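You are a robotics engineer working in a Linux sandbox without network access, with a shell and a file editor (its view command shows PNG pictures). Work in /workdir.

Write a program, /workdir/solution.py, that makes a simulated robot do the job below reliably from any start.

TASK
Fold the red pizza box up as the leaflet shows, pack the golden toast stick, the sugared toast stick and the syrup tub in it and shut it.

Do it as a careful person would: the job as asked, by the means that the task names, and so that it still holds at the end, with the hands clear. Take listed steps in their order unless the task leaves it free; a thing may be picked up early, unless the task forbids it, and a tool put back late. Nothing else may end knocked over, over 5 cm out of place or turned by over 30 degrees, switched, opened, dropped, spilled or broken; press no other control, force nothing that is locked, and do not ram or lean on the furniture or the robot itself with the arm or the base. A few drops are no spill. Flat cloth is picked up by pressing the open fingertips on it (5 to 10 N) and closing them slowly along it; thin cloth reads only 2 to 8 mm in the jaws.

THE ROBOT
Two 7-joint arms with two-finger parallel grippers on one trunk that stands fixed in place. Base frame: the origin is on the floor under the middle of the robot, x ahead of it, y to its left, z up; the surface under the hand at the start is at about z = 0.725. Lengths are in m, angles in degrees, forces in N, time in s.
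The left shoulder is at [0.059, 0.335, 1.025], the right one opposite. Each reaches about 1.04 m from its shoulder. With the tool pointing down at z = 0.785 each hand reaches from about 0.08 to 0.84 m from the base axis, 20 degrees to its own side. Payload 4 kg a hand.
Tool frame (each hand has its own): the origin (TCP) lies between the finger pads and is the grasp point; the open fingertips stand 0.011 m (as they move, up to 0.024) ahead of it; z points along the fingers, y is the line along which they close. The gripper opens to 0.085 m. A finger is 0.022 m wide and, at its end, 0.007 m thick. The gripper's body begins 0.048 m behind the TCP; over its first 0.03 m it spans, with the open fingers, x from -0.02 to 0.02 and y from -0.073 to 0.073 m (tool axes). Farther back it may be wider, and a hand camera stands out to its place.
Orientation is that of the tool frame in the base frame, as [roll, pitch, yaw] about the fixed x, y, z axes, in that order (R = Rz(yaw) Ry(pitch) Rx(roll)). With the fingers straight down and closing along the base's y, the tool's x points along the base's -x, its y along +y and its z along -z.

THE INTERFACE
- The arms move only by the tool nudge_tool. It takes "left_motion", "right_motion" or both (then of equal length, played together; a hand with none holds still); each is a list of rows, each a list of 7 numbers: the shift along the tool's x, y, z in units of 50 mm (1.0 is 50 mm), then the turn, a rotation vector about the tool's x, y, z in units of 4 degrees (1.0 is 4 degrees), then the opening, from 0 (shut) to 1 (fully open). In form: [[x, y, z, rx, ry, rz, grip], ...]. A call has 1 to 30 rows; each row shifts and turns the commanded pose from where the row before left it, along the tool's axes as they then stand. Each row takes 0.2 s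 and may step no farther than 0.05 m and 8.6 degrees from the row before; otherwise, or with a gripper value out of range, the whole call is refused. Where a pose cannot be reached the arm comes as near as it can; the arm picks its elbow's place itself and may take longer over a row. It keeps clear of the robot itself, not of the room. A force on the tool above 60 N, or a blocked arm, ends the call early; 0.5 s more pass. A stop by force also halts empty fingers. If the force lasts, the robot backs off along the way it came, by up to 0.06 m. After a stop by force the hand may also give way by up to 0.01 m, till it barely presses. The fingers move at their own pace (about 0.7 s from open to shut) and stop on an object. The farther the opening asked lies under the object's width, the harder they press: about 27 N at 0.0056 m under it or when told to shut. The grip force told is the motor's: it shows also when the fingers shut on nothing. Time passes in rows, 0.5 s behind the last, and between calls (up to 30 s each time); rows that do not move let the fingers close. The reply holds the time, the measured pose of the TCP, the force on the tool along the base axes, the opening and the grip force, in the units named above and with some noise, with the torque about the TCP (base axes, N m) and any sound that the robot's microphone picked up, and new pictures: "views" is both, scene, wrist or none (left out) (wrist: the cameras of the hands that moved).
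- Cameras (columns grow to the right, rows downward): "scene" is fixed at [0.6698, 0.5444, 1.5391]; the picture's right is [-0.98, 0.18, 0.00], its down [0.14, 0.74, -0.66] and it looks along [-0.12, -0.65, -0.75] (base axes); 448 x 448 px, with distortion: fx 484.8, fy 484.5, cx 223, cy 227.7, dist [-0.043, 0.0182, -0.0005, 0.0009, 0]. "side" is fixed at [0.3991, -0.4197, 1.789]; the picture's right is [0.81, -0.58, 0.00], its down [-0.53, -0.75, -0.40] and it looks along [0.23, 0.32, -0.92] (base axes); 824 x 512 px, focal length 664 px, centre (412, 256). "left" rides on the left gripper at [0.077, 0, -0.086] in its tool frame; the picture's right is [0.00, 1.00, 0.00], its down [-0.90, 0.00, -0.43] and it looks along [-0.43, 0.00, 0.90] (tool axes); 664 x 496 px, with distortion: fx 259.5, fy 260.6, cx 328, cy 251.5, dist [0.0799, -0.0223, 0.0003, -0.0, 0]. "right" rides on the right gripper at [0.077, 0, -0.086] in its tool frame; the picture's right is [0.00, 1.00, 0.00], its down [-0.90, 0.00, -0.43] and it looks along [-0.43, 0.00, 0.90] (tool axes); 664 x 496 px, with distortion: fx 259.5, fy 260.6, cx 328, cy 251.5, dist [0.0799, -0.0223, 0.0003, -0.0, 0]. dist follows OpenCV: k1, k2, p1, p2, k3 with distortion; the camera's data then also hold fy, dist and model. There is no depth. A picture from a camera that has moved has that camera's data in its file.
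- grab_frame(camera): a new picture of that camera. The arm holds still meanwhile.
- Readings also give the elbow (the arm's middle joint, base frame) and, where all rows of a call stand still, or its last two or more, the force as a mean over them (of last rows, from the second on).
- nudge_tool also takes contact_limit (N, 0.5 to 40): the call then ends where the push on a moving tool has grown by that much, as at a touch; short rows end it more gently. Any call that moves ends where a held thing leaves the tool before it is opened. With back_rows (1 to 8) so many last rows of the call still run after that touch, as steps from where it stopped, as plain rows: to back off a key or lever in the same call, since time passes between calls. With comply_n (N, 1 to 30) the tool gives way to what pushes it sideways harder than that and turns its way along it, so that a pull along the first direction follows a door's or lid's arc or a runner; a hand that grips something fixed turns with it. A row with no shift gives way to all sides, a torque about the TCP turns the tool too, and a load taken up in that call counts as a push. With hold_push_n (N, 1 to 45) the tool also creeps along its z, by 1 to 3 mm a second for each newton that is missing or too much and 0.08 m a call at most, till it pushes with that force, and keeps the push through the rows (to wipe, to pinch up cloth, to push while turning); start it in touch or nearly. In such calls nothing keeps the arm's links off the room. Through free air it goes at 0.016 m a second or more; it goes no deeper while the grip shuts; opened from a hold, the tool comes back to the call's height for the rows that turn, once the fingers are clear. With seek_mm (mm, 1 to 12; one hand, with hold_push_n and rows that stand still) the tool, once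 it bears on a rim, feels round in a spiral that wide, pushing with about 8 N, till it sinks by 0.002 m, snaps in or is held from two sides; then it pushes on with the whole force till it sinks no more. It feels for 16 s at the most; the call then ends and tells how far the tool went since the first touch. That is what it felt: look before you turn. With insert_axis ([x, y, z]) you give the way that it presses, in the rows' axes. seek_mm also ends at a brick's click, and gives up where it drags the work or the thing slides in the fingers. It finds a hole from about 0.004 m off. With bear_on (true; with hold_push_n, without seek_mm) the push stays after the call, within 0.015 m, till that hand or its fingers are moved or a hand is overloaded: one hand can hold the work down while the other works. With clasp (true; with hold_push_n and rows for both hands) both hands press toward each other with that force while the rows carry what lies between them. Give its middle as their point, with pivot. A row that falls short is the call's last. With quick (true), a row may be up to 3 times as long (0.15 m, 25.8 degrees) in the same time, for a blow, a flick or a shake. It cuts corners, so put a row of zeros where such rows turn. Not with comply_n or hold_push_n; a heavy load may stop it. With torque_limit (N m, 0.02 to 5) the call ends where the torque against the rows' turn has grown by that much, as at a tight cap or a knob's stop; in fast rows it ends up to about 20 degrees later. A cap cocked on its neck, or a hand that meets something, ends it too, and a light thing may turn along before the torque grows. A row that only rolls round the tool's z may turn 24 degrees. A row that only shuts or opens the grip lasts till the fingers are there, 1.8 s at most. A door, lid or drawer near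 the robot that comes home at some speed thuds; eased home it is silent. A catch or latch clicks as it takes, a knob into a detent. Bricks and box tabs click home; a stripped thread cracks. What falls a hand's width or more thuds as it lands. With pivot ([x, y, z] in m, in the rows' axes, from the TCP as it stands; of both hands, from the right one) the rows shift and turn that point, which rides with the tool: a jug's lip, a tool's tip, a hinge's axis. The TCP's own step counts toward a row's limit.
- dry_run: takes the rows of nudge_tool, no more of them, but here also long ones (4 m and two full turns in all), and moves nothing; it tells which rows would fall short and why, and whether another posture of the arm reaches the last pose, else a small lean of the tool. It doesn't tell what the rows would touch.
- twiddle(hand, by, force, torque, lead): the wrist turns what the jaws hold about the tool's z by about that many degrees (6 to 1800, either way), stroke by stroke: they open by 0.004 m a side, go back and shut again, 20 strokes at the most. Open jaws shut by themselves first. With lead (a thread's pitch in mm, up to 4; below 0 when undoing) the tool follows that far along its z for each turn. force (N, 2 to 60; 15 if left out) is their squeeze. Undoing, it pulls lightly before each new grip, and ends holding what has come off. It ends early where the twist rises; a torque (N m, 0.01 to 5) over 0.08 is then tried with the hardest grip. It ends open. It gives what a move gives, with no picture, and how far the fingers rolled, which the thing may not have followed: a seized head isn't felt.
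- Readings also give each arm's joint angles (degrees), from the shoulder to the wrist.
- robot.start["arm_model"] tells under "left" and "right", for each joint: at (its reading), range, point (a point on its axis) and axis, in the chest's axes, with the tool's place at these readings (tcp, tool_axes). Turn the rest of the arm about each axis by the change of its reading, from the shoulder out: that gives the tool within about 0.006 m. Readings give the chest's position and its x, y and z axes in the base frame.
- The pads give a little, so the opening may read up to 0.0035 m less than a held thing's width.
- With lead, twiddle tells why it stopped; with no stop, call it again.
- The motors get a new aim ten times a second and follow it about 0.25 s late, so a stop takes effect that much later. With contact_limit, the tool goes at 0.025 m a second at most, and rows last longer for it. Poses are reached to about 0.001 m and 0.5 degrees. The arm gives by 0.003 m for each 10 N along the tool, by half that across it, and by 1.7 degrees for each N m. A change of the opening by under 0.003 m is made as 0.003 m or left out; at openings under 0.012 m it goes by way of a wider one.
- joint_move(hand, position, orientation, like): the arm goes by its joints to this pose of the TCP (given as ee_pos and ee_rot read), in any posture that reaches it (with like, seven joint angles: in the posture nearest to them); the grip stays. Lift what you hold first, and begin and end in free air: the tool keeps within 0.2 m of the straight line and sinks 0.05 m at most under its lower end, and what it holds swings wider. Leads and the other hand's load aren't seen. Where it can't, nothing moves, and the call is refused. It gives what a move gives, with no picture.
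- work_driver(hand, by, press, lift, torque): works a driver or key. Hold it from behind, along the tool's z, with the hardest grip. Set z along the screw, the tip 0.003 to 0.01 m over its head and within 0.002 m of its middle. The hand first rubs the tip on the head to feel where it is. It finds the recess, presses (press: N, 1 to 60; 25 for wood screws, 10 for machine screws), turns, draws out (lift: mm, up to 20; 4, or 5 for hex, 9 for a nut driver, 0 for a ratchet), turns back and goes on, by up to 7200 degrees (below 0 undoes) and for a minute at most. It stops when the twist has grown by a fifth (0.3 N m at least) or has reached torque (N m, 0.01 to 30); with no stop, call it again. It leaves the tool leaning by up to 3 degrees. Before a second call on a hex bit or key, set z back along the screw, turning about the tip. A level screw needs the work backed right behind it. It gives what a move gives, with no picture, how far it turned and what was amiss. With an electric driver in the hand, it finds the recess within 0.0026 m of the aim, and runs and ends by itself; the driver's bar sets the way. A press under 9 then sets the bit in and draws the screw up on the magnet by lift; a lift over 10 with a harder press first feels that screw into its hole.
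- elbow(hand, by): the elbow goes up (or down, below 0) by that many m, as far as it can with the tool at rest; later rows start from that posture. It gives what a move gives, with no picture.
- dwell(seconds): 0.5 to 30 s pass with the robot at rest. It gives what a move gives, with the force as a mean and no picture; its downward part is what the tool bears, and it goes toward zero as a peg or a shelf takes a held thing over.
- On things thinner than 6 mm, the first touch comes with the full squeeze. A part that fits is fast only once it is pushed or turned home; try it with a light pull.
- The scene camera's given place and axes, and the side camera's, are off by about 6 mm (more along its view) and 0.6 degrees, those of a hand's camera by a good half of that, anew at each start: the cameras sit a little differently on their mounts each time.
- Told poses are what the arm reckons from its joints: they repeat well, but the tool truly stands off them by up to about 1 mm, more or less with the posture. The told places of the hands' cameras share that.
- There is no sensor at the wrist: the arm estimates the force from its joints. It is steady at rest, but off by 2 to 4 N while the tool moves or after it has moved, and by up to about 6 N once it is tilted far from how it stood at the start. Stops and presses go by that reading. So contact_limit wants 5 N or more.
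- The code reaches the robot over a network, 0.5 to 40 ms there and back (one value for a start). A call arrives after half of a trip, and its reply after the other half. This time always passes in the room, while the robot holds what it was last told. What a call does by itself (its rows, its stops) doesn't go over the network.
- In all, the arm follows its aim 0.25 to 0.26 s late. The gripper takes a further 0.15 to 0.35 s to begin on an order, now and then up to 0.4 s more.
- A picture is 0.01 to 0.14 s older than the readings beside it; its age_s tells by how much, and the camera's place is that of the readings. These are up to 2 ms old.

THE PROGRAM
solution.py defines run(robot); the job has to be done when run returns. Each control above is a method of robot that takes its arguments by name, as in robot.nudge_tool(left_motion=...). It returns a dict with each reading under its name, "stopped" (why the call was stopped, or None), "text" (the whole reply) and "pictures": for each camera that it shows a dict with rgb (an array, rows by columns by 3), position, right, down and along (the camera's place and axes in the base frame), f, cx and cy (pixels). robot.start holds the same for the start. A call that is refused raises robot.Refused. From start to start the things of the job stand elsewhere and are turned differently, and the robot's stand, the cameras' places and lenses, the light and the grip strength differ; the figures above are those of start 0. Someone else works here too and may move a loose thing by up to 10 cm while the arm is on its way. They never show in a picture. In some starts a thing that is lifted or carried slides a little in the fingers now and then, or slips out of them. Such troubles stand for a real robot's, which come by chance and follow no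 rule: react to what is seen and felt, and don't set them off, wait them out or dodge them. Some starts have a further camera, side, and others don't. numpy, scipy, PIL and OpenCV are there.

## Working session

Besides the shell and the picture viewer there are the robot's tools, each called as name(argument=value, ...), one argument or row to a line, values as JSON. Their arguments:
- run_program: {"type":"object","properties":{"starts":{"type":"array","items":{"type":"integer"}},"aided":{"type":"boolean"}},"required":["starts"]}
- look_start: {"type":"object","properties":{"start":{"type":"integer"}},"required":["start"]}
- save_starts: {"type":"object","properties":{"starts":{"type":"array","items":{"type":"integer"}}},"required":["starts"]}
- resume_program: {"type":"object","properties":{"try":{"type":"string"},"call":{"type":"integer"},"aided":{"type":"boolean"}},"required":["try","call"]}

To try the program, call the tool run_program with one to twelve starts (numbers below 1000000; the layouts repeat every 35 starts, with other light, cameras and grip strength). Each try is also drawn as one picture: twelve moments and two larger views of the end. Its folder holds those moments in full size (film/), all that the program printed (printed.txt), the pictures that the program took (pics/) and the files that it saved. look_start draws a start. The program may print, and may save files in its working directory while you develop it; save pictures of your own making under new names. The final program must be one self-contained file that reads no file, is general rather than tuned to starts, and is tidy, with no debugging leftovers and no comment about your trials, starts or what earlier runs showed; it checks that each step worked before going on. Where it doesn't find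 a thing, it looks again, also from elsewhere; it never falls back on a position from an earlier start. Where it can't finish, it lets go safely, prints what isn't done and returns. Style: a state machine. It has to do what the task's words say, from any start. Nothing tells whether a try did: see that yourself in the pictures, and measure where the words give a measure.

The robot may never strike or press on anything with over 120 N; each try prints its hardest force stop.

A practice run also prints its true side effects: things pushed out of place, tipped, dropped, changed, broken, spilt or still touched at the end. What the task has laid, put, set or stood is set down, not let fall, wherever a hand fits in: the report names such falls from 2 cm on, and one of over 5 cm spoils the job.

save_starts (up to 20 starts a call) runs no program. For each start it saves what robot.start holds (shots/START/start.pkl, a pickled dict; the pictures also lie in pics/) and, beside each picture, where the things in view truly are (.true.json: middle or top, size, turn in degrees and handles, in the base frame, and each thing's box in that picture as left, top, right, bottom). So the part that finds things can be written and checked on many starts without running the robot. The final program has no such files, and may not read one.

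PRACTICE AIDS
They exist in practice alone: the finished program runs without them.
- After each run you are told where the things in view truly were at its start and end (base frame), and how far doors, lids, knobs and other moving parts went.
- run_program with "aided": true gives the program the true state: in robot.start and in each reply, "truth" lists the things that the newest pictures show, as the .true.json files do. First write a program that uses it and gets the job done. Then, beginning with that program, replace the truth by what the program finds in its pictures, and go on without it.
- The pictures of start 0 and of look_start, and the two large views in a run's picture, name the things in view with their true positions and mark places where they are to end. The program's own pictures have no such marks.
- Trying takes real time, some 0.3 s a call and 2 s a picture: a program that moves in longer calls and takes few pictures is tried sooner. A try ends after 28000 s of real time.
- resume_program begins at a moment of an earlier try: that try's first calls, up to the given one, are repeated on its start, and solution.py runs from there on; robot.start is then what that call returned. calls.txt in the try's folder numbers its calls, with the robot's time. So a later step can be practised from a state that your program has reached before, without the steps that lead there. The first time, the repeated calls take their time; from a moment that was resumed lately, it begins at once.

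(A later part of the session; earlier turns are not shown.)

```bash
cd /workdir; cat src/a_geom.py src/d_arms.py
```

```text
"""Fold the red pizza box, pack two toast sticks and a syrup tub in it, and shut it.

Lengths are in mm and angles in degrees. The box's own frame has its origin on the table under the middle
of the base, y toward the lid and z up. Card springs back, so free-standing panels are creased well past
square. One hand pins the card while the other folds; the hand cameras check every step.
"""
import re
from collections import Counter

import cv2
import numpy as np
from scipy.spatial.transform import Rotation

HANDS = ('left', 'right')
OTHER = {'left': 'right', 'right': 'left'}
TABLE = 725.0


class Snag(Exception):
    """A step went amiss and is to be begun anew."""


class Trouble(Exception):
    """The job cannot be carried through."""


# ---------------------------------------------------------------- geometry

def sind(a):
    return np.sin(np.radians(a))


def cosd(a):
    return np.cos(np.radians(a))


def wrap(a, middle=0):
    return (a - middle + 180) % 360 - 180 + middle


def heading(a):
    return np.array([cosd(a), sind(a), 0.0])


def bearing(v):
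    return np.degrees(np.arctan2(v[1], v[0]))


def turn(rotvec):
    return Rotation.from_rotvec(np.array(rotvec, float), degrees=True).as_matrix()


def tip_ahead(width):
    """How far the fingertips stand ahead of the TCP at this opening."""
    return np.sqrt(57 ** 2 - (width / 2 - 6) ** 2) - 32.8


class Pose:
    """A hand's TCP, the bearing of its camera side, its lean from the vertical (a rotation vector) and its opening."""

    def __init__(self, p, bearing, lean, width):
        self.p, self.lean = np.array(p, float), np.array(lean, float)
        self.bearing, self.width = float(bearing), float(width)
        self.R = turn(self.lean) @ turn((0, 0, self.bearing)) @ np.diag([1.0, -1.0, -1.0])

    @classmethod
    def from_axes(cls, p, R, width):
        axis = np.cross(R[:, 2], (0, 0, 1))
        size = np.linalg.norm(axis)
        lean = axis / max(size, 1e-9) * np.degrees(np.arctan2(size, -R[2, 2]))
        return cls(p, bearing(turn(-lean) @ R[:, 0]), lean, width)

    def toward(self, other, t):
        return Pose(self.p + (other.p - self.p) * t, self.bearing + (other.bearing - self.bearing) * t,
                    self.lean + (other.lean - self.lean) * t, other.width)

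    def but(self, shift=(0, 0, 0), width=None):
        return Pose(self.p + shift, self.bearing, self.lean, self.width if width is None else width)

    def above(self, height):
        """This pose, lifted if need be till the fingertips are `height` over the table."""
        return self.but((0, 0, max(0, TABLE + height - self.tip()[2])))

    def tip(self, at=(0, 0)):
        return self.p + self.R @ (at[0], at[1], tip_ahead(self.width))


class Frame:
    """A frame that lies on the table."""

    def __init__(self, x, y, yaw):
        self.origin, self.yaw, self.R = np.array([x, y, TABLE]), yaw, turn((0, 0, yaw))

    def out(self, p):
        return self.origin + np.asarray(p, float) @ self.R.T

    def into(self, p):
        return (np.asarray(p, float) - self.origin) @ self.R

    def sub(self, x, y, yaw):
        return Frame(*self.out((x, y, 0))[:2], self.yaw + yaw)

    def pose(self, tip, camera, lean=0, toward=0, width=0, at=(0, 0)):
        """The pose that puts the fingertips (the point `at` in their plane) on `tip`."""
        pose = Pose((0, 0, 0), camera + self.yaw, lean * heading(toward + self.yaw + 90), width)
        return pose.but(self.out(tip) - pose.tip(at))


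ROOM = Frame(0, 0, 0)


# ---------------------------------------------------------------- the arms

MIDDLE_BEARING = {'left': 330, 'right': 30}  # each wrist turns about 180 degrees to either side of this
OPEN, WRIST, REACH = 85.0, 309, 716


class Arms:
    """Takes the hands through poses, and keeps what they feel, hear and see."""

    def __init__(self, robot):
        self.robot, self.reading, self.clicks = robot, robot.start, 0
        self.aim = {hand: self.measured(hand, min(OPEN, self.opening(hand))) for hand in HANDS}
        self.shoulder = {hand: 1000 * np.add(robot.start['chest position'], robot.start['arm_model'][hand]['point'][1])
                         for hand in HANDS}
        self.mounts = {camera: np.zeros(6) for camera in (*HANDS, 'scene')}

    def measured(self, hand, width=None):
        R = Rotation.from_euler('xyz', self.reading[f'{hand}_ee_rot'], degrees=True).as_matrix()
        pose = Pose.from_axes(1000 * np.array(self.reading[f'{hand}_ee_pos']), R,
                              self.aim[hand].width if width is None else width)
        return Pose(pose.p, wrap(pose.bearing, MIDDLE_BEARING[hand]), pose.lean, pose.width)

    def opening(self, hand):
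        return 1000 * self.reading[f'{hand}_gripper_width']

    def squeeze(self, hand):
        return self.reading[f'{hand}_finger_force']

    def force(self, hand):
        return np.array(self.reading[f'{hand}_force'])

    def view(self, camera):
        self.go(left=[self.aim['left']])
        return View(camera, self.robot.grab_frame(camera=camera)['pictures'][camera], self.mounts[camera])

    def within_reach(self, hand, pose):
        """The pose, leant about its fingertips toward the shoulder as far as the arm's length asks."""
        axis = heading(bearing(self.shoulder[hand] - pose.p) + 90)
        for extra in range(35):
            leant = Pose(pose.p, wrap(pose.bearing, MIDDLE_BEARING[hand]), pose.lean + extra * axis, pose.width)
            leant = leant.but(pose.tip() - leant.tip())
            if np.linalg.norm(leant.p - WRIST * leant.R[:, 2] - self.shoulder[hand]) < REACH:
                break
        return leant

    def rows_through(self, stations, step, spin):
        """The pairs of poses, row by row, from the present aim through the stations."""
        path = [[self.aim[hand] for hand in HANDS]]
        for ends in stations:
            pairs = list(zip(path[-1], ends))
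            size = max(max(np.linalg.norm(b.p - a.p) / step,
                           np.hypot(np.linalg.norm(b.lean - a.lean), b.bearing - a.bearing) / spin) for a, b in pairs)
            count = max(1, int(np.ceil(size - 1e-6)))
            path += [[a.toward(b, (i + 1) / count) for a, b in pairs] for i in range(count)]
        return path

    def go(self, left=(), right=(), step=45, spin=7.6, carrying=False):
        """Take both hands through their poses together; a hand with none holds still."""
        tracks = [[self.within_reach(hand, pose) for pose in poses] or [self.aim[hand]]
                  for hand, poses in zip(HANDS, (left, right))]
        stations = [[track[min(k, len(track) - 1)] for track in tracks] for k in range(max(map(len, tracks)))]
        while stations:
            path = self.rows_through(stations, step, spin)
            done = min(30, len(path) - 1)
            self.reading = self.robot.nudge_tool(**{
                f'{hand}_motion': [self.row(a[i], b[i]) for a, b in zip(path[:done], path[1:])]
                for i, hand in enumerate(HANDS)})
            text, stopped = self.reading['text'], self.reading['stopped']
            self.clicks += text.count('click')
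            self.aim, stations = dict(zip(HANDS, path[done])), path[done + 1:]
            if stopped:
                row = re.search(r'stopped in row (\d+)', text)
                done = min(done, int(row.group(1))) if row else done
                self.aim = {hand: self.measured(hand, pose.width) for hand, pose in zip(HANDS, path[done])}
                stations = path[done:]
                if carrying or 'left the tool' not in stopped:
                    raise Snag(stopped)
            if 'leant on' in text:
                raise Snag('an arm touched something')

    @staticmethod
    def row(a, b):
        twist = Rotation.from_matrix(a.R.T @ b.R).as_rotvec(degrees=True)
        return [float(value) for value in (*(a.R.T @ (b.p - a.p) / 50), *(twist / 4), b.width / OPEN)]

    def move(self, hand, poses, **options):
        self.go(**{hand: poses}, **options)

    def press(self, hand, pose, force):
        """From a pose that just touches, bear down with about this force."""
        depth = 0.4 * force
        self.move(hand, [pose.but((0, 0, z)) for z in (10, 5, 1, -3, -depth)])
        lack = force - self.force(hand)[2]
        if lack > 3:
            self.move(hand, [pose.but((0, 0, -depth - 0.6 * lack))])

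    def rise(self, height=100):
        self.go(*([pose.but((0, 0, 12 * (pose.tip()[2] < TABLE + 20))), pose.above(height)]
                  for pose in self.aim.values()))

    def station(self, left=None, right=None):
        """Take the hands up and over to these poses, or out of the way. The left one waits aside while they turn."""
        self.rise()
        right = right or ROOM.pose((330, -420, 260), 0)
        line = max(self.aim['right'].p[1], right.p[1]) + 300

        def aside(pose):
            return pose if pose.p[1] >= line else pose.but((0, line - pose.p[1], 0)).above(175)

        left = left or aside(ROOM.pose((430, 150, 200), 360, width=self.aim['left'].width))
        self.go(left=[aside(self.aim['left']), aside(left), left], right=[self.aim['right'], right])
```

```bash
cd /workdir; cat src/e_job.py
```

```text
# ---------------------------------------------------------------- the job

BLANK_MIDDLE = 68
WORK_X, TURNING_X, WORK_YAW = 505, 465, 180
SIDE_PANELS = ('left side', 'right side')
FRONT_PANELS = ('front wall', 'inner wall')
LID_PANELS = ('back wall', 'lid', 'flap')


def at_edge(hinge, r, z, lean=0):
    """Shut fingers with their inner side `r` out from a crease; `hinge` lies on the crease with x pointing out."""
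    return hinge.pose((r, 0, z), 0, lean, 0, at=(-11, 0))


class Job:
    """A state machine. Each state looks at how things stand, mends or does one thing, and returns the next state."""

    def __init__(self, robot):
        self.arms, self.card, self.food = Arms(robot), Card(600, -150, 0), order_of_food()
        self.slate = self.work_place = self.held = None
        self.attempts = Counter()
        self.state = self.survey

    def run(self):
        while self.state:
            try:
                self.state = self.state()
            except Snag as snag:
                print(f'{self.state.__name__}: {snag}')
                self.attempt('getting past snags', 12)
                self.let_go()

    def attempt(self, what, limit=4):
        self.attempts[what] += 1
        if self.attempts[what] > limit:
            raise Trouble(f'{what} failed {limit} times')

    def let_go(self):
        """Set down what is held, open the hands and lift them clear."""
        arms = self.arms
        for _ in range(3):
            try:
                if self.held:
                    self.put_back()
                poses = [arms.measured(hand) for hand in HANDS]
                arms.go(*([pose.but((0, 0, 2), max(pose.width, 24))] * 4 for pose in poses))
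                return arms.rise(150)
            except Snag as snag:
                print(f'letting go: {snag}')

    def undone(self):
        left = [f'packing the {food.name}' for food in self.food if not food.packed] + ['shutting the box']
        return ['folding the box'] * (self.state not in (self.pack, self.shut)) + left

    # ------------------------------------------------------------ looking

    def sight(self, hand, folds=()):
        """Fit the box to a new picture from this hand; if it isn't where it was, seek it round about."""
        card, view = self.card, self.arms.view(hand)
        before = dict(card.state)
        if card.measure(view, folds):
            return view
        card.state.update(before)
        card.search([view], card.frame.origin, 160, before['yaw'] + np.arange(-60, 61, 4))
        if card.measure(view, folds):
            return view
        card.state.update(before)
        return None

    def look(self, hand, folds=()):
        view = self.sight(hand, folds)
        if not view:
            raise Snag('the box is not to be made out')
        return view

    def inspect(self, y, folds=(), height=170):
        """Look down on the box with the right hand, from other places too if need be."""
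        for x, along, up, camera in ((45, 0, 0, 180), (0, 60, 60, 90), (30, -40, 130, 180), (-30, 0, 130, 0)):
            self.arms.station(right=self.card.frame.pose((x, y + along, height + up), camera, width=OPEN))
            if view := self.sight('right', folds):
                return view
        raise Trouble('the box is not to be found')

    def get_set(self, hand, **poses):
        """Hover at poses that are functions of the box's frame, and see with `hand` that the box is still there."""
        before = self.card.frame
        self.arms.station(**{name: pose(before) for name, pose in poses.items()})
        self.look(hand)
        now = self.card.frame
        if np.linalg.norm(now.origin - before.origin) > 12 or abs(wrap(now.yaw - before.yaw)) > 5:
            raise Snag('the box has been moved')
        return now

    # ------------------------------------------------------------ placing the box

    def clear_of_slate(self, radius, limit):
        """The farthest y up to `limit` at which a disc on the line of work stays clear of the slate."""
        def distance(y):
            return np.linalg.norm(np.maximum(np.abs(self.slate.into((WORK_X, y, 0))[:2]) - SLATE_HALVES, 0))

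        y = -400
        while y < limit and distance(y + 5) > radius:
            y += 5
        return y

    def strayed(self):
        here, goal = self.card.frame, self.work_place
        return np.linalg.norm(here.origin - goal.origin) > 20 or abs(wrap(here.yaw - goal.yaw)) > 6

    def slide(self):
        """Press the right hand's open fingertips on the flat back wall and slide the box toward the work place."""
        self.attempt('sliding the box', 10)
        arms, here = self.arms, self.card.frame
        swing = np.clip(wrap(self.work_place.yaw - here.yaw), -135, 135)
        camera = min((90, -90), key=lambda c: abs(wrap(here.yaw + c + swing / 2 - MIDDLE_BEARING['right'])))

        def on_card(frame, z):
            return frame.pose((0, 107, z), camera, width=OPEN)

        here = self.get_set('right', right=lambda frame: on_card(frame, 110))
        arms.press('right', on_card(here, CARD), 14)
        z = here.into(arms.aim['right'].tip())[2]
        x, y, _ = self.work_place.out((0, BLANK_MIDDLE, 0))
        middles = [Frame(TURNING_X, y, here.yaw + part) for part in np.linspace(0, swing, 12) if abs(swing) > 25]
        frames = [middle.sub(0, -BLANK_MIDDLE, 0) for middle in middles + [Frame(x, y, here.yaw + swing)]]
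        arms.move('right', [on_card(frame, z) for frame in frames], step=20, spin=5)
        self.card.put(frames[-1])

    def ready(self, y, folds=()):
        """Inspect the box, and first slide it to the work place if it lies elsewhere."""
        view = self.inspect(y, folds)
        while self.strayed():
            self.slide()
            view = self.inspect(y, folds)
        return view

    # ------------------------------------------------------------ folding

    def pin(self, hand, spot, force, pusher):
        """Pin the card with `hand` at (x, y, camera, lean, toward), the other hand hovering at `pusher`."""
        x, y, camera, lean, toward = spot

        def above(frame, z=100):
            return frame.pose((x, y, z), camera, lean, toward)

        frame = self.get_set(OTHER[hand], **{hand: above, OTHER[hand]: pusher})
        self.arms.press(hand, above(frame, CARD + 9 * sind(lean)), force)

    def pry(self, hand, hinge, width):
        """Push on a flat panel's edge and lift it by friction, while the pinning hand leans against the push."""
        arms, other, outward = self.arms, OTHER[hand], hinge.R[:, 0]
        rest = arms.aim[other]
        arms.move(hand, [at_edge(hinge, width + 7, z) for z in (30, 8, 4, 1, -1.5)])
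        brace = rest.but(outward * np.clip(0.75 * (9 + arms.force(other) @ outward), 0, 12))
        r = width - 11
        for _ in range(3):
            arms.go(**{hand: [at_edge(hinge, r, -1)], other: [brace]}, step=5)
            push = arms.force(hand) @ outward
            if push > 13.5:
                break
            r -= 0.9 * (15.5 - push)
        shift = hinge.into(arms.measured(hand).tip((-11, 0)))[0] + 2 - width
        hinge, r = hinge.sub(shift, 0, 0), r - shift
        arms.move(hand, [at_edge(hinge, r * cosd(a), r * sind(a)) for a in np.linspace(0, 58, 10)])
        arms.go(**{hand: [at_edge(hinge, width + 9, r * sind(58) - 4)], other: [rest]}, step=10)
        arms.move(hand, [at_edge(hinge, width + 9, 100)])

    def overfold(self, hinge, width, angle):
        """Get the right hand's fingers behind a lifted panel, fold it over to this angle and hold it there a while."""
        def arc(a):
            if a <= 90:
                return at_edge(hinge, (width - 5) * cosd(a) + 1.5 * sind(a), width * sind(a) - 13)
            r = width - 13
            return at_edge(hinge, r * cosd(a) + 1.5 * sind(a), 1.5 + r * sind(a) - 1.5 * cosd(a),
                           np.interp(a, (100, 150), (0, 8)))

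        arms = self.arms
        arms.move('right', [at_edge(hinge, width + 6, 25), at_edge(hinge, width + 5, 3), at_edge(hinge, width - 3, 3)],
                  step=20)
        arms.move('right', [arc(a) for a in np.linspace(20, angle, 14)] + [arc(angle)] * 25)
        arms.move('right', [arc(a) for a in np.linspace(angle, 85, 5)]
                  + [at_edge(hinge, 12, width - 12), at_edge(hinge, 14, 80)])

    def crease(self, panel, crease, width, angle, spot, expected):
        """Crease one flat panel with the right hand, the left one pinning the card beside it."""
        self.attempt(f'folding the {panel}')
        self.pin('left', spot, 27, lambda frame: at_edge(frame.sub(*crease), width + 8, 100))
        if self.card.state[panel] < 9:
            self.look('right')
            self.pry('right', self.card.frame.sub(*crease), width)
        self.look('right', [panel])
        if self.card.state[panel] > 5:
            self.overfold(self.card.frame.sub(*crease), width, angle)
            self.card.state[panel] = expected

    def tuck_ear(self, hand, s, t):
        """Swing the ear on side `s` at end `t` round its upright crease, far past square."""
        frame = self.card.frame
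        lean = 12 * (hand == 'left' and s < 0)

        def at(x, y, z):
            return frame.pose((x * s, y * t, z), 180, lean, -70)

        def behind(e, z=14, r=42):
            face = heading(e)
            clearance = 1.5 + 11 * abs(face[0]) + 6.5 * abs(face[1])
            return at(*((79, 78.5, 0) + r * heading(e + 90) + clearance * face)[:2], z)

        self.arms.move(hand, [at(118, 80, 85), at(118, 80, 14), behind(-45, r=35), behind(-30, r=35)]
                       + [behind(e) for e in range(-15, 156, 10)] + [behind(155)] * 17)
        self.arms.move(hand, [behind(e) for e in range(155, 59, -15)] + [behind(60), behind(60, 85)])
        if t < 0:
            self.arms.move(hand, [at(120, 60, 85), at(120, 60, 35)])
            self.arms.move(hand, [at(x, 60, 35) for x in (105, 95, 88, 82, 100)] + [at(105, 60, 85)], step=20)

    # ------------------------------------------------------------ the states

    def survey(self):
        """Find the flat blank and the slate."""
        arms, card = self.arms, self.card
        self.attempt('finding the blank and the slate')
        tries = self.attempts['finding the blank and the slate']
        if tries > 1:
            x = (480, 380, 560)[tries - 2]
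            arms.station(ROOM.pose((x, 200, 300), 180, width=OPEN), ROOM.pose((x, -200, 300), 180, width=OPEN))
        views = [arms.view(camera) for camera in ('right', 'left', 'scene')]
        self.slate = find_slate(views)
        if card.search(views, (600, -150), 250, range(0, 360, 4)) < 1 or not self.slate:
            return self.survey
        card.fit(views[:2])
        self.work_place = Frame(WORK_X, self.clear_of_slate(310, -210) + BLANK_MIDDLE, WORK_YAW)
        return self.calibrate

    def calibrate(self):
        """Lay the blank ready, and learn from three views of it how the hand cameras sit on their mounts."""
        arms, card = self.arms, self.card
        self.attempt('setting up the cameras')
        views, frame = [self.ready(100)], card.frame
        arms.station(right=frame.pose((-45, 20, 170), 0, width=OPEN))
        views.append(arms.view('right'))
        arms.station(left=frame.pose((45, -20, 170), 180, width=OPEN))
        views.append(arms.view('left'))
        card.fit(views, mounts=[arms.mounts[hand] for hand in HANDS], reaches=(14, 9, 6, 4, 3, 2, 2))
        if all(found > 4 * missed for found, missed in map(card.agreement, views)):
            return self.fold_sides
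        for mount in arms.mounts.values():
            mount[:] = 0
        return self.calibrate

    def fold_sides(self):
        self.ready(0, SIDE_PANELS)
        for s, name in SIDES.items():
            if self.card.state[f'{name} side'] < 76:
                self.crease(f'{name} side', (76.5 * s, 5, 90 - 90 * s), 51, 152, (-45 * s, -10, -90, 30, -90), 82)
                return self.fold_sides
        return self.fold_ears

    def fold_ears(self):
        ears = {(s, t): f'{SIDES[s]} {ENDS[t]} ear' for t in (1, -1) for s in (1, -1)}
        self.ready(0, [*ears.values(), *SIDE_PANELS])
        for t, hand, spot in ((1, 'right', (0, -30, -90, 30, -90)), (-1, 'left', (0, 30, 90, 20, 90))):
            sides = [s for s in (1, -1) if self.card.state[ears[s, t]] < 70]
            if sides:
                self.attempt(f'folding the {ENDS[t]} ears')
                self.pin(OTHER[hand], spot, 18, lambda frame: frame.pose((45, 122 * t, 110), 180))
                for s in sides:
                    self.tuck_ear(hand, s, t)
                    self.card.state[ears[s, t]] = 88
                return self.fold_ears
        return self.raise_front

    def raise_front(self):
        """Lift the front wall's far edge and push the wall upright; it springs back half-way."""
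        arms, card = self.arms, self.card
        self.ready(-70, FRONT_PANELS)
        if card.state['front wall'] > 26:
            return self.roll_front
        self.attempt('raising the front wall')
        self.pin('right', (0, 30, 90, 20, 90), 27, lambda frame: at_edge(frame.sub(0, -137, -90), 59, 100))
        if 2 * card.state['front wall'] + card.state['inner wall'] < 9:
            self.look('left')
            self.pry('left', card.frame.sub(0, -137, -90), 51)
        self.look('left', FRONT_PANELS)
        hinge = card.frame.sub(0, -81.5, -90)

        def arc(a):
            return at_edge(hinge, np.interp(a, (10, 70, 105), (99, 98, 90)) * cosd(a),
                           np.interp(a, (10, 70, 105), (104, 102, 100)) * sind(a) - 12)

        arms.move('left', [at_edge(hinge, 114, 25), at_edge(hinge, 113, 3), at_edge(hinge, 103, 3)], step=20)
        arms.move('left', [arc(a) for a in np.arange(7.5, 106, 7.5)])
        arms.move('left', [arc(90), arc(75), at_edge(hinge, 70, 90), at_edge(hinge, 75, 130)])
        card.state.update({'front wall': 38, 'inner wall': 22})
        return self.raise_front

    def roll_front(self):
        """Roll the inner wall down over the ears, pinch it to the front wall and press till both tabs click home."""
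        arms, card = self.arms, self.card
        self.attempt('latching the front wall')

        def inner_finger(frame, y, z, lean, width=42.5, outward=0):
            return frame.pose((42, y, z), 0, np.hypot(lean, outward), bearing((outward, -lean)), width, (0, -width / 2))

        def on_inner_wall(wall, roll):
            angles, lengths = np.array([wall, wall + roll / 4, wall + roll]), np.array([51.5, 7, 36])
            return (-81.5 - lengths @ cosd(angles) - 1.5 * sind(angles[2]),
                    1.5 + lengths @ sind(angles) - 1.5 * cosd(angles[2]))

        self.pin('right', (0, 30, 90, 20, 90), 22, lambda frame: inner_finger(frame, -185, 130, 20))
        frame = card.frame
        rolled = ((45, 35), (60, 35), (75, 35), (90, 40), (92, 55), (92, 70), (92, 85))
        arms.move('left', [inner_finger(frame, -185, 70, 20)]
                  + [inner_finger(frame, *on_inner_wall(*angles), 20) for angles in rolled])
        for y, z, lean in ((-42, 51, 18), (-45, 41, 15), (-50, 32, 11), (-57, 25, 6), (-65, 20, 2)):
            arms.move('left', [inner_finger(frame, y, z, lean, (y + 84) / cosd(lean), 15 - lean / 1.2)] * 2)
        self.latch(frame)
        card.state.update({'front wall': 89, 'wall top': 88, 'inner wall': 92},
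                          **{name: 89 for name in PANELS if 'side' in name or 'front ear' in name})
        return self.check_tray

    def latch(self, frame):
        """The right hand bears on the wall's top while the pinching left one draws the inner wall down."""
        arms = self.arms

        def pinch(z, width=0):
            return frame.pose((42, -78, z), 0, 15, 0, width)

        def on_top(z, y=-76):
            return frame.pose((-52, y, z), 90, 22, 160)

        arms.move('left', [pinch(17)] * 6)
        arms.move('right', [arms.aim['right'].above(70), on_top(80, 0), on_top(80), on_top(66)], step=30)
        z = 46
        arms.move('right', [on_top(z)], step=4)
        for force in (34, 40, 45):
            if arms.clicks < 2:
                z -= 0.5 * max(0, force - arms.force('right')[2])
                arms.move('right', [on_top(z)], step=4)
            for poses in ([pinch(k) for k in (13, 9, 5, 1, -3)], [pinch(17, 14)] * 3, [pinch(17)] * 3):
                if arms.clicks < 2:
                    arms.move('left', poses)
        slack = arms.measured('left')
        arms.move('left', [slack] + [slack.but(width=34)] * 3)
        arms.go(left=[arms.aim['left'].above(100)], right=[on_top(70), on_top(100, 30)])

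    def check_tray(self):
        self.inspect(-20, FRONT_PANELS[::-1])
        if self.arms.clicks < 2 or abs(self.card.state['front wall'] - 90) > 10:
            return self.roll_front
        self.work_place = Frame(WORK_X, self.clear_of_slate(140, -60), WORK_YAW)
        return self.crease_lid

    def crease_lid(self):
        """Crease the lid's flap and wings while it lies flat, so that they can be tucked in later."""
        self.ready(200, ('flap', 'left wing', 'right wing'))
        if self.card.state['flap'] < 42:
            self.crease('flap', (0, 286, 90), 42, 100, (0, 170, 180, 30, -75), 55)
            return self.crease_lid
        for s, name in SIDES.items():
            if self.card.state[f'{name} wing'] < 88:
                spot = (-40 * s, 192, 90 + 90 * s, 30, -77.5 - 12.5 * s)
                self.crease(f'{name} wing', (71.5 * s, 205, 90 - 90 * s), 43.5, 168, spot, 95)
                return self.crease_lid
        return self.raise_back

    def raise_back(self):
        """Take the lid by a wing and stand the back wall upright; it springs back to a slope."""
        arms, card = self.arms, self.card
        self.attempt('raising the back wall')
        slope = card.state['back wall']

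        def on_wing(frame, a, width=0, up=0):
            tip = (69, 81.5 + 165 * cosd(a) - 20 * sind(a), 1.5 + 165 * sind(a) + 20 * cosd(a) + up)
            return frame.pose(tip, 90 - 9 * sind(a), 9 * cosd(a), 180, width)

        self.pin('left', (-10, 15, -90, 20, -90), 25, lambda frame: on_wing(frame, slope, 34, 90))
        frame = card.frame
        arms.move('right', [on_wing(frame, slope, 34)] + [on_wing(frame, slope)] * 4)
        arms.move('right', [on_wing(frame, a) for a in np.linspace(slope, 94, 16)] + [on_wing(frame, 94)] * 22, step=25)
        arms.move('right', [on_wing(frame, a) for a in (80, 70, 60, 50, 44)] + [on_wing(frame, 44, 34)] * 4
                  + [on_wing(frame, 44, 34, 110)])
        card.state['back wall'] = 33
        self.inspect(150, LID_PANELS, 230)
        return self.pack if card.state['back wall'] > 22 else self.raise_back

    def pack(self):
        """Lay the next thing in its berth, and see that it is there."""
        food = next((food for food in self.food if not food.packed), None)
        if not food:
            return self.shut
        self.attempt(f'packing the {food.name}', 6)
        self.spot(food)
        if not self.inside(food):
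            self.pick(food)
            self.lay(food)
        self.arms.station(left=self.card.frame.pose((0, -40, 130), 90, width=OPEN))
        food.packed = food.find(self.look('left'), self.card.frame, (66, 66)) and self.inside(food)
        return self.pack

    def shut(self):
        """Push the lid over from behind; the left hand steadies the tray and then steers the flap in."""
        arms, card = self.arms, self.card
        self.inspect(100 * cosd(card.state['back wall']), LID_PANELS, 240)
        if card.state['back wall'] > 80 and card.state['lid'] > 84:
            return None
        self.attempt('shutting the lid')
        frame = card.frame
        flap_root, flap_end = frame.into(card.locate(np.array(['flap'] * 2), np.array([(0, 286, 0.), (0, 328, 0.)])))
        rear = max(flap_root[1], flap_end[1], 100) + 24
        slope = bearing(flap_root[1:] - (81.5, 0))

        def pusher(y, z, lean):
            return frame.pose((0, y, z), 180, lean, 90, OPEN, (0, -46))

        def steerer(y, z, lean=0):
            return frame.pose((0, y, z), -90, lean, -90, at=(-11, 0))

        def behind(a):
            lean = np.interp(a, (45, 90), (8, 32))
            u = max(a, 90 - lean)
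            return pusher(86.5 + 207 * cosd(a) - 22 * cosd(u), 207 * sind(a) - 22 * sind(u), lean)

        def on_lid(e, r, lean=32):
            return pusher(81.5 - r * cosd(e) + np.interp(e, (30, 90), (2, 8)) * sind(e),
                          53 + r * sind(e) + 2 * cosd(e), lean)

        arms.station(steerer(-95, 110, 35), pusher(rear, 240, 8))
        arms.go(left=[steerer(-95, 42, 35), steerer(-84, 42, 35)], right=[pusher(rear, flap_root[2] - 30, 8)], step=30)
        arms.move('right', [behind(a) for a in np.linspace(min(slope - 4, 85), 92, 9)], step=25)
        arms.move('right', [on_lid(e, r) for e, r in ((85, 100), (75, 72), (62, 66), (50, 67), (42, 68), (34, 69),
                                                      (27, 70), (20, 71))], step=10)
        arms.move('left', [steerer(-115, 45, 35), steerer(-112, 66)], step=25)
        arms.move('left', [steerer(y, z) for y, z in ((-98, 66), (-90, 62), (-82, 59), (-74, 58), (-68, 58))], step=5)
        arms.move('right', [on_lid(e, 76, 16 + 0.8 * e) for e in (15, 10, 6)], step=3)
        arms.move('left', [steerer(-110, 62)])
        arms.move('right', [on_lid(-1.5, 76, 18)] * 22, step=3)
        arms.move('right', [arms.aim['right'].but(frame.R @ shift) for shift in ((0, 10, 30), (0, 30, 130))], step=15)
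        card.state.update({'back wall': 88, 'lid': 92, 'flap': 88})
        return self.shut

    # ------------------------------------------------------------ handling the food

    def inside(self, food):
        """Whether the thing lies wholly within the tray's walls."""
        ends = [(side * (food.length - food.width) / 2, 0, 0) for side in (-1, 1)]
        return np.abs(self.card.frame.into(food.frame.out(ends))[:, :2]).max() + food.width / 2 < 78

    def grasp(self, food, z, width):
        """The left hand astride the thing, its camera toward the box and its lower fingertip `z` over the floor."""
        yaw = 270 if food.round else wrap(2 * food.frame.yaw, 540) / 2
        pose = Frame(*food.frame.origin[:2], yaw).pose((0, 0, food.floor + z), 0, width=width)
        pose = self.arms.within_reach('left', pose)
        return pose.but((0, 0, (width / 2 + 7) * abs(pose.R[2, 1]) + 11 * abs(pose.R[2, 0])))

    def spot(self, food):
        """Find the thing with the left hand's camera: where it was last, on the slate, or round about."""
        centre = food.frame or self.slate
        for x, y, z, camera in ((0, 50, 170, 270), (45, 0, 200, 180), (-45, 0, 260, 360), (0, -60, 260, 270)):
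            self.arms.station(left=ROOM.pose(centre.origin + (x, y, z - TABLE), camera, width=OPEN))
            view = self.arms.view('left')
            areas = ((centre, (30, 30)), (self.slate, SLATE_HALVES), (centre, (150, 150)), (self.slate, (220, 180)))
            if any(food.find(view, *area) for area in areas[food.frame is None:]):
                return
        raise Trouble(f'the {food.name} is not to be found')

    def pick(self, food):
        """Look once more from close by, then take the thing with a gentle grip."""
        arms, wide = self.arms, food.width + 14
        arms.move('left', [self.grasp(food, 160, wide), self.grasp(food, 65, wide)])
        if not food.find(arms.view('left'), food.frame, (14, 14)):
            raise Snag(f'the {food.name} is not where it was')
        arms.move('left', [self.grasp(food, z, wide) for z in (35, 12, 3, 3)], step=20)
        for width in (food.grip, food.grip - 3.5, food.grip - 7):
            arms.move('left', [self.grasp(food, 3, width)] * 5)
            if arms.squeeze('left') > 2.5:
                self.held = food
                return
        raise Snag(f'the fingers closed on nothing at the {food.name}')

    def carry(self, poses, **options):
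        """Move what the left hand holds; if it slips, note where to look for it."""
        try:
            self.arms.move('left', poses, carrying=True, **options)
        finally:
            if self.arms.squeeze('left') < 0.6:
                food, self.held = self.held, None
                food.frame = Frame(*self.arms.measured('left').p[:2], 0)
        if not self.held:
            raise Snag('the food slipped')

    def lay(self, food):
        """Carry the thing low to the tray, lift it over the wall and set it down in its berth."""
        arms, width = self.arms, self.arms.aim['left'].width

        def over(y, z, opening=width, x=food.berth):
            return self.card.frame.pose((x, y, z), 180 if food.round else 90, width=opening)

        self.carry([self.grasp(food, z, width) for z in (10, 40)], step=20)
        self.carry([over(-150, 48), over(-140, 72), over(0, 72)], step=30, spin=6)
        self.look('left')
        self.carry([over(0, z) for z in (72, 30, 12, 6.5, 6.5)], step=15)
        x, free = food.berth + food.push, food.width + 6
        if food.push:
            self.carry([over(0, 6.5, x=x)], step=5)
        arms.move('left', [over(0, 6.5, free, x)] * 4 + [over(0, 35, free, x), over(0, 100, free, x)], step=25)
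        food.frame, food.floor, self.held = self.card.frame.sub(x, 0, 90), CARD, None

    def put_back(self):
        """Return what the left hand holds to where it was taken from."""
        arms, food, self.held = self.arms, self.held, None
        width = arms.aim['left'].width
        arms.move('left', [arms.aim['left'].above(72)] + [self.grasp(food, z, width) for z in (66, 15, 3, 3)], step=20)
        arms.move('left', [self.grasp(food, 3, food.width + 12)] * 4)


def run(robot):
    job = Job(robot)
    try:
        job.run()
        print('The box is folded, packed and shut.')
    except (Trouble, robot.Refused) as trouble:
        job.let_go()
        print(f'Stopped: {trouble}. Not done: {", ".join(job.undone())}.')
```

```bash
cd /workdir; cat src/b_card.py src/c_food.py
```

```text
# ---------------------------------------------------------------- pictures

class View:
    """One picture and its camera. `mount` corrects the told place and axes, in the camera's own axes."""

    def __init__(self, name, picture, mount=np.zeros(6)):
        self.name, self.mount = name, mount
        self.rgb = np.asarray(picture['rgb'], np.float32)
        self.told_place = np.array(picture['position']) * 1000
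        self.told_axes = Rotation.from_matrix([picture[k] for k in ('right', 'down', 'along')]).as_matrix()
        self.focal = np.array([picture['f'], picture.get('fy', picture['f'])])
        self.centre = np.array([picture['cx'], picture['cy']])
        self.dist = picture.get('dist', np.zeros(5))
        r, g, b = cv2.split(cv2.GaussianBlur(self.rgb, (0, 0), 0.7))
        self.redness = (r + np.minimum(b, g + 12)) / 2 - g
        self.red_share = self.redness / (r + 8)
        self.warmth = r - b

    def against_wood(self):
        """Each pixel's warmth and lightness, as logarithms, relative to those of the table's wood."""
        logs = np.log(cv2.GaussianBlur(self.rgb, (0, 0), 0.8) + 8)
        tones = np.dstack([logs[..., 0] - logs[..., 2], logs.mean(-1)])
        pixels = self.project(table_grid((600, 0), 280, 8, TABLE))
        table = self.sample(tones, pixels)
        wood = self.shows(pixels) & (table[..., 0] > 0.25) & (self.sample(self.red_share, pixels) < 0.1)
        return tones - np.median(table[wood], 0) if wood.any() else tones

    def camera(self):
        return self.told_place + self.mount[:3] @ self.told_axes, turn(self.mount[3:]) @ self.told_axes

    def project(self, points):
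        place, axes = self.camera()
        c = (points - place) @ axes.T
        x, y = np.moveaxis(c[..., :2] / np.maximum(c[..., 2:], 1), -1, 0)
        k1, k2, p1, p2, k3 = self.dist
        rr = np.minimum(x * x + y * y, 2.6)
        k = 1 + rr * (k1 + rr * (k2 + rr * k3))
        bent = np.stack([x * k + 2 * p1 * x * y + p2 * (rr + 2 * x * x),
                         y * k + 2 * p2 * x * y + p1 * (rr + 2 * y * y)], -1)
        return bent * self.focal + self.centre

    def shows(self, pixels, border=3):
        return ((pixels >= border) & (pixels < np.array(self.rgb.shape[1::-1]) - border)).all(-1)

    @staticmethod
    def sample(image, pixels):
        return cv2.remap(image, np.clip(pixels, -9, 9999).astype(np.float32), None, cv2.INTER_LINEAR)


def table_grid(centre, half, cell, z):
    """Points of a square, level grid; rows run along y and columns along x."""
    steps = np.arange(-round(half / cell), round(half / cell) + 1) * cell
    x, y = np.meshgrid(centre[0] + steps, centre[1] + steps)
    return np.dstack([x, y, np.full_like(x, z, float)])


def spun(image, angle):
    """A grid image turned about its middle, from x toward y."""
    middle = (image.shape[0] - 1) / 2
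    return cv2.warpAffine(image, cv2.getRotationMatrix2D((middle, middle), -float(angle), 1), image.shape[:2])


def best_match(evidence, template, angles):
    """The highest correlation of the turned template with the evidence: (score, row, column, angle)."""
    found = []
    for angle in angles:
        score = cv2.filter2D(evidence, -1, spun(template, angle), borderType=cv2.BORDER_CONSTANT)
        row, column = np.unravel_index(score.argmax(), score.shape)
        found.append((score[row, column], row, column, angle))
    return max(found)


# ---------------------------------------------------------------- the card

CARD = 3.0
SIDES = {-1: 'left', 1: 'right'}
ENDS = {-1: 'front', 1: 'back'}


class Panel:
    """A convex piece of the flat blank. Its outline begins with the two ends of its crease."""

    def __init__(self, parent, outline):
        self.parent = parent
        corners = np.c_[np.array(outline, float), np.zeros(len(outline))]
        runs = np.roll(corners, -1, 0) - corners
        lengths = np.linalg.norm(runs, axis=1)
        normals = np.cross(runs / lengths[:, None], (0, 0, 1))
        normals *= np.sign((corners[0] - corners.mean(0)) @ normals[0])
        self.hinge, self.axis = corners[0] + (0, 0, CARD / 2), np.cross((0, 0, 1), normals[0])
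        self.planes = np.r_[[(0, 0, 1), (0, 0, -1)], normals]
        self.offsets = np.r_[CARD, 0, (corners * normals).sum(1)]
        self.red_planes = np.arange(len(self.planes)) < (3 if parent else 99)
        self.edges = np.concatenate([np.full(max(1, int(n / 5)), i) for i, n in enumerate(lengths)])
        shares = np.concatenate([(np.arange(n) + 1) / (n + 1) for n in np.bincount(self.edges)])
        self.rim = corners[self.edges] + shares[:, None] * runs[self.edges]
        self.rim_normals = normals[self.edges]


def cut_blank():
    def strip(parent, y0, x0, y1, x1):
        return Panel(parent, [(-x0, y0), (x0, y0), (x1, y1), (-x1, y1)])

    panels = {'base': strip(None, -81.5, 76.5, 81.5, 76.5),
              'front wall': strip('base', -81.5, 78.5, -133, 78.5),
              'wall top': strip('front wall', -133, 73.5, -140, 73.5),
              'inner wall': strip('wall top', -140, 73.5, -188, 71.5),
              'back wall': strip('base', 81.5, 77, 133, 77),
              'lid': strip('back wall', 133, 71.5, 286, 71.5),
              'flap': strip('lid', 286, 67, 328, 56)}
    side = np.array([(76.5, -78.5), (76.5, 78.5), (127.5, 78.5), (127.5, -78.5)])
    ear = np.array([(79.5, 78.5), (125.7, 78.5), (125.7, 117), (116.3, 137.2), (79.5, 137.2)])
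    wing = np.array([(71.5, 139), (71.5, 279), (115, 263), (115, 187), (106, 169), (96, 154.4), (85, 144)])
    tab = np.array([(25, -188), (59, -188), (57, -191), (27, -191)])
    for s, name in SIDES.items():
        panels[f'{name} tab'] = Panel('inner wall', tab * (s, 1))
        panels[f'{name} side'] = Panel('base', side * (s, 1))
        panels[f'{name} wing'] = Panel('lid', wing * (s, 1))
        for t, end in ENDS.items():
            panels[f'{name} {end} ear'] = Panel(f'{name} side', ear * (s, t))
    for panel in panels.values():
        if panel.parent:
            child = panel.hinge - (0, 0, CARD / 2)
            parent = panels[panel.parent]
            parent.red_planes |= np.abs(parent.planes @ child - parent.offsets) < 0.1
    return panels


PANELS = cut_blank()


class Card:
    """The box as it is believed to be: `state` holds its x, y and yaw and the fold of each panel."""

    def __init__(self, x, y, yaw):
        self.state = {'x': x, 'y': y, 'yaw': yaw, **dict.fromkeys(PANELS, 0.0)}

    @property
    def frame(self):
        return Frame(self.state['x'], self.state['y'], self.state['yaw'])

    def put(self, frame):
        self.state.update(x=frame.origin[0], y=frame.origin[1], yaw=frame.yaw)

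    def placed(self):
        """Each panel's turn and shift, from the flat blank to the room."""
        frame = self.frame
        places = {None: (frame.R, frame.origin)}
        for name, panel in PANELS.items():
            R, shift = places[panel.parent]
            fold = turn(panel.axis * self.state[name])
            places[name] = R @ fold, shift + R @ (panel.hinge - fold @ panel.hinge)
        return places

    def cast(self, eye, targets):
        """For the rays from the eye through the targets (depth 1): the depth of the first hit, and whether it is red."""
        depth, red = np.full(len(targets), np.inf), np.zeros(len(targets), bool)
        places = self.placed()
        for name, panel in PANELS.items():
            R, shift = places[name]
            rate = (targets - eye) @ R @ panel.planes.T
            t = (panel.offsets - panel.planes @ ((eye - shift) @ R)) / np.where(rate == 0, 1e-9, rate)
            entries = np.where(rate < 0, t, -np.inf)
            enter = entries.max(1)
            hit = (enter < np.where(rate >= 0, t, np.inf).min(1)) & (enter < depth)
            depth[hit], red[hit] = enter[hit], panel.red_planes[entries.argmax(1)[hit]]
        return depth, red

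    def borders(self, view):
        """The points at which this view should show a red face end: panel names, places on the blank, normals."""
        eye, places = view.camera()[0], self.placed()
        names, flat, points, normals = [], [], [], []
        for name, panel in PANELS.items():
            R, shift = places[name]
            rim = panel.rim + (0, 0, CARD * (((eye - shift) @ R)[2] > CARD / 2))
            rays = rim @ R.T + shift - eye
            outward = panel.rim_normals @ R.T
            across = np.cross(rays, np.cross(outward, R[:, 2]))
            across *= np.sign((across * outward).sum(1, keepdims=True))
            across /= np.linalg.norm(across, axis=1, keepdims=True) + 1e-9
            names += [name] * len(rim)
            flat.append(rim), points.append(rays + eye), normals.append(across)
        names, flat, points, normals = np.array(names), np.vstack(flat), np.vstack(points), np.vstack(normals)
        pixel = np.linalg.norm(points - eye, axis=1, keepdims=True) / view.focal[0]
        depth, red = self.cast(eye, np.vstack([points + k * pixel * normals for k in (-0.3, -2.5, 0.7, 2.2)]))
        depth, red = depth.reshape(4, -1), red.reshape(4, -1)
        keep = red[0] & red[1] & ~red[2] & ~red[3] & (depth[0] > 0.985) & view.shows(view.project(points))
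        return names[keep], flat[keep], normals[keep]

    def locate(self, names, flat):
        points, places = np.zeros_like(flat), self.placed()
        for name in set(names):
            points[names == name] = flat[names == name] @ places[name][0].T + places[name][1]
        return points

    def observe(self, view, reach):
        """Seek each border within `reach` pixels of where it should be."""
        names, flat, normals = self.borders(view)
        if not len(names):
            return None
        points = self.locate(names, flat)
        pixels = view.project(points)
        along = view.project(points + np.cross(points - view.camera()[0], normals) / 300) - pixels
        across = along[:, ::-1] * (1, -1) / np.linalg.norm(along, axis=1, keepdims=True)
        across *= np.sign((across * (view.project(points + normals) - pixels)).sum(1, keepdims=True))
        steps = np.arange(-reach - 3, reach + 3.1, 0.5)
        lines = pixels[:, None] + steps[None, :, None] * across[:, None]
        redness, share = view.sample(view.redness, lines), view.sample(view.red_share, lines)
        inner, outer = slice(0, -12), slice(12, None)
        fall = np.maximum(redness[:, 4:-8] - redness[:, 8:-4], 0)
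        real = (share[:, inner] > 0.15) & (redness[:, 9:-3] < 0.62 * redness[:, inner]) & view.shows(lines[:, outer], 0)
        offsets = steps[6:-6]
        best = (fall * real * np.exp(-(offsets / (reach + 1)) ** 2)).argmax(1)
        near = np.abs(offsets - offsets[best][:, None]) <= 1.01
        weight = near * fall ** 2 + 1e-9
        offset = (weight * offsets).sum(1) / weight.sum(1)
        hidden = view.sample(view.warmth, lines[:, [len(steps) // 2 - 5, len(steps) // 2 + 6]]).min(1) < 9
        return {'names': names, 'flat': flat, 'across': across, 'seen': pixels + offset[:, None] * across,
                'found': real[np.arange(len(best)), best], 'offset': offset, 'hidden': hidden}

    def fit(self, views, folds=(), mounts=(), reaches=(20, 12, 7, 4, 3, 2), without=()):
        """Fit the box's place, the named folds and the given camera mounts to the red borders in the views."""
        slots = [(self.state, key, 30) for key in ('x', 'y', 'yaw', *folds)]
        slots += [(mount, i, 4 if i < 3 else 0.4) for mount in mounts for i in range(6)]
        prior = np.array([store[key] if store is self.state else 0 for store, key, _ in slots])
        stiffness = 1 / np.array([spread for _, _, spread in slots]) ** 2
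        for reach in reaches:
            sightings = [(view, seen) for view in views if (seen := self.observe(view, reach))]
            if not sightings:
                return
            for _, seen in sightings:
                seen['found'] &= ~np.isin(seen['names'], without)

            def misses():
                return np.concatenate([((s['seen'] - view.project(self.locate(s['names'], s['flat']))) * s['across'])
                                       .sum(1)[s['found']] for view, s in sightings])

            miss, slopes = misses(), []
            for store, key, _ in slots:
                store[key] += 0.05
                slopes.append((miss - misses()) / 0.05)
                store[key] -= 0.05
            slopes, step = np.array(slopes).T, np.zeros(len(slots))
            pull = stiffness * (prior - [store[key] for store, key, _ in slots])
            for scale in (0.6, 0.4, 0.25, 0.25):
                weighted = slopes.T / (1 + ((miss - slopes @ step) / (scale * reach)) ** 2) ** 2
                step = np.linalg.solve(weighted @ slopes + np.diag(stiffness), weighted @ miss + pull)
            for (store, key, _), change in zip(slots, step):
                store[key] += change

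    def agreement(self, view, reach=2):
        """How many borders the view bears out, and how many it belies."""
        seen = self.observe(view, reach)
        return (seen['found'].sum(), (~seen['found'] & ~seen['hidden']).sum()) if seen else (0, 0)

    def measure(self, view, folds):
        """Fit the box to one view, trying each of the named folds at every angle. Tell whether the fit is sound."""
        moving = list(folds)
        for name, panel in PANELS.items():
            moving += [name] * (panel.parent in moving)
        self.fit([view], without=moving)
        for name in folds:
            scores = {}
            for angle in range(0, 125, 4):
                self.state[name] = angle
                found, missed = self.agreement(view, 3)
                scores[angle] = found - missed
            self.state[name] = max(scores, key=scores.get)
        self.fit([view], folds, reaches=(6, 4, 3, 2))
        found, missed = self.agreement(view)
        return found > 40 and found > 2 * missed

    def search(self, views, centre, half, turns):
        """Match the box's outline, as folded, anywhere near `centre` and at any of these yaws."""
        cell, frame = 5, self.frame
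        grid = table_grid(centre, half + 340, cell, TABLE + CARD)
        evidence = np.zeros(grid.shape[:2], np.float32)
        for view in views:
            pixels = view.project(grid)
            warm = view.shows(pixels) & (view.sample(view.warmth, pixels) > 20)
            evidence += warm * np.clip((view.sample(view.red_share, pixels) - 0.13) / 0.08, -1, 1)
        own = frame.out(table_grid((0, 0), 360, cell, CARD))
        red = np.isfinite(self.cast(views[0].camera()[0], own.reshape(-1, 3))[0]).reshape(own.shape[:2]).astype(np.float32)
        template = 2 * red - cv2.dilate(red, np.ones((11, 11)))
        score, row, column, yaw = best_match(evidence, template, turns)
        self.state.update(x=grid[row, column, 0], y=grid[row, column, 1], yaw=float(yaw))
        return score / red.sum()


# ---------------------------------------------------------------- the food

SLATE = 8.0
SLATE_HALVES = np.array([100, 60])


def find_slate(views):
    """The slate's frame: a dark, neutral oblong with wood all round it."""
    grid = table_grid((600, 130), 440, 5, TABLE + SLATE)
    evidence = np.zeros(grid.shape[:2], np.float32)
    for view in views:
        pixels = view.project(grid)
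        warmth, light = np.moveaxis(view.sample(view.against_wood(), pixels), -1, 0)
        slate = (warmth < -0.2) & (light < -0.05) & (light > -1.1)
        wood = (np.abs(warmth) < 0.15) & (light > -0.8)
        evidence += view.shows(pixels) * (slate * 1.0 - wood) / len(views)
    beyond = (np.abs(table_grid((0, 0), 150, 5, 0)[..., :2]) - SLATE_HALVES).max(-1)
    inside, round_it = beyond <= 0, (beyond > 0) & (beyond <= 20)
    template = (inside / inside.sum() - round_it / round_it.sum()).astype(np.float32)
    score, row, column, yaw = best_match(evidence, template, range(0, 180, 5))
    return Frame(*grid[row, column, :2], yaw) if score > 0.6 else None


class Food:
    """A thing to pack. It stands out from slate, wood and red card by its `tint`, a weighting of log R, G and B."""

    def __init__(self, name, size, tint, seen_at, grip, berth, push=0):
        self.name, (self.length, self.width, self.height) = name, size
        self.tint, self.seen_at = np.float32(tint), seen_at
        self.grip, self.berth, self.push = grip, berth, push
        self.round = self.length == self.width
        self.frame, self.floor, self.packed = None, SLATE, False

    def beyond(self, grid):
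        """How far each point of a grid in the thing's own frame lies outside its outline."""
        x, y = np.abs(grid[..., 0]), np.abs(grid[..., 1])
        return np.hypot(x, y) - self.width / 2 if self.round else np.maximum(x - self.length / 2, y - self.width / 2)

    def find(self, view, area, halves):
        """Seek the thing in an oblong area: a patch of its shape with more of its tint than on all four sides."""
        tint = np.log(cv2.GaussianBlur(view.rgb, (0, 0), 0.8) + 8) @ self.tint
        grid = table_grid((0, 0), max(halves) + self.length / 2 + 12, 2, self.floor + self.seen_at)
        pixels = view.project(area.out(grid))
        evidence = np.where(view.shows(pixels), view.sample(tint, pixels), tint.max())
        own = table_grid((0, 0), self.length / 2 + 16, 2, 0)
        x, y, gap = own[..., 0] / self.length, own[..., 1] / self.width, self.beyond(own)
        ring = (gap > 4) & (gap < 11)
        masks = [gap < -2] + [ring & (side > np.abs(other)) for side, other in ((x, y), (-x, y), (y, x), (-y, x))]
        masks = [(mask / mask.sum()).astype(np.float32) for mask in masks]
        found = []
        for yaw in [0] if self.round else range(0, 180, 5):
            inside, *sides = (cv2.filter2D(evidence, -1, spun(mask, yaw)) for mask in masks)
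            spread = np.sqrt(np.maximum(cv2.filter2D(evidence ** 2, -1, spun(masks[0], yaw)) - inside ** 2, 0))
            contrast = np.where((np.abs(grid[..., :2]) <= halves).all(-1), inside - np.max(sides, 0) - spread, -1)
            row, column = np.unravel_index(contrast.argmax(), contrast.shape)
            found.append((contrast[row, column], row, column, yaw))
        self.contrast, row, column, yaw = max(found)
        if self.contrast < 0.12:
            return False
        self.frame = area.sub(*grid[row, column, :2], yaw)
        self.feel_floor(view)
        self.centre_on(view, tint)
        return True

    def feel_floor(self, view):
        """Tell from the colour round the thing whether it lies on red card, on the slate or on the table."""
        own = table_grid((0, 0), self.length / 2 + 14, 2, self.floor)
        pixels = view.project(self.frame.out(own))
        ring = (self.beyond(own) > 6) & (self.beyond(own) < 14)
        if np.median(view.sample(view.red_share, pixels)[ring]) > 0.15:
            self.floor = CARD
        else:
            self.floor = SLATE if (view.sample(view.against_wood(), pixels)[ring, 0] < -0.2).mean() > 0.25 else 0.0

    def centre_on(self, view, tint):
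        own = table_grid((0, 0), self.length / 2 + 12, 1, self.floor + self.seen_at)
        gap = self.beyond(own)
        for _ in range(3):
            values = view.sample(tint, view.project(self.frame.out(own)))
            level = 0.6 * np.median(values[gap < -3]) + 0.4 * np.median(values[(gap > 4) & (gap < 11)])
            m = cv2.moments(((values > level) & (gap < 5)).astype(np.uint8))
            if m['m00']:
                twist = 0 if self.round else np.degrees(np.arctan2(2 * m['mu11'], m['mu20'] - m['mu02'])) / 2
                self.frame = self.frame.sub(*(own[0, 0, :2] + np.array([m['m10'], m['m01']]) / m['m00']), twist)


def order_of_food():
    """The food in packing order, each with its gentle grip and its berth along the box's x."""
    return [Food('golden toast stick', (94, 27, 20), (0, 1, -1), 12, grip=24, berth=-28),
            Food('sugared toast stick', (94, 27, 20), (0, 0, 1), 19, grip=24, berth=14, push=-19),
            Food('syrup tub', (46, 46, 28), (0, 0, 1), 28, grip=41, berth=37)]
```

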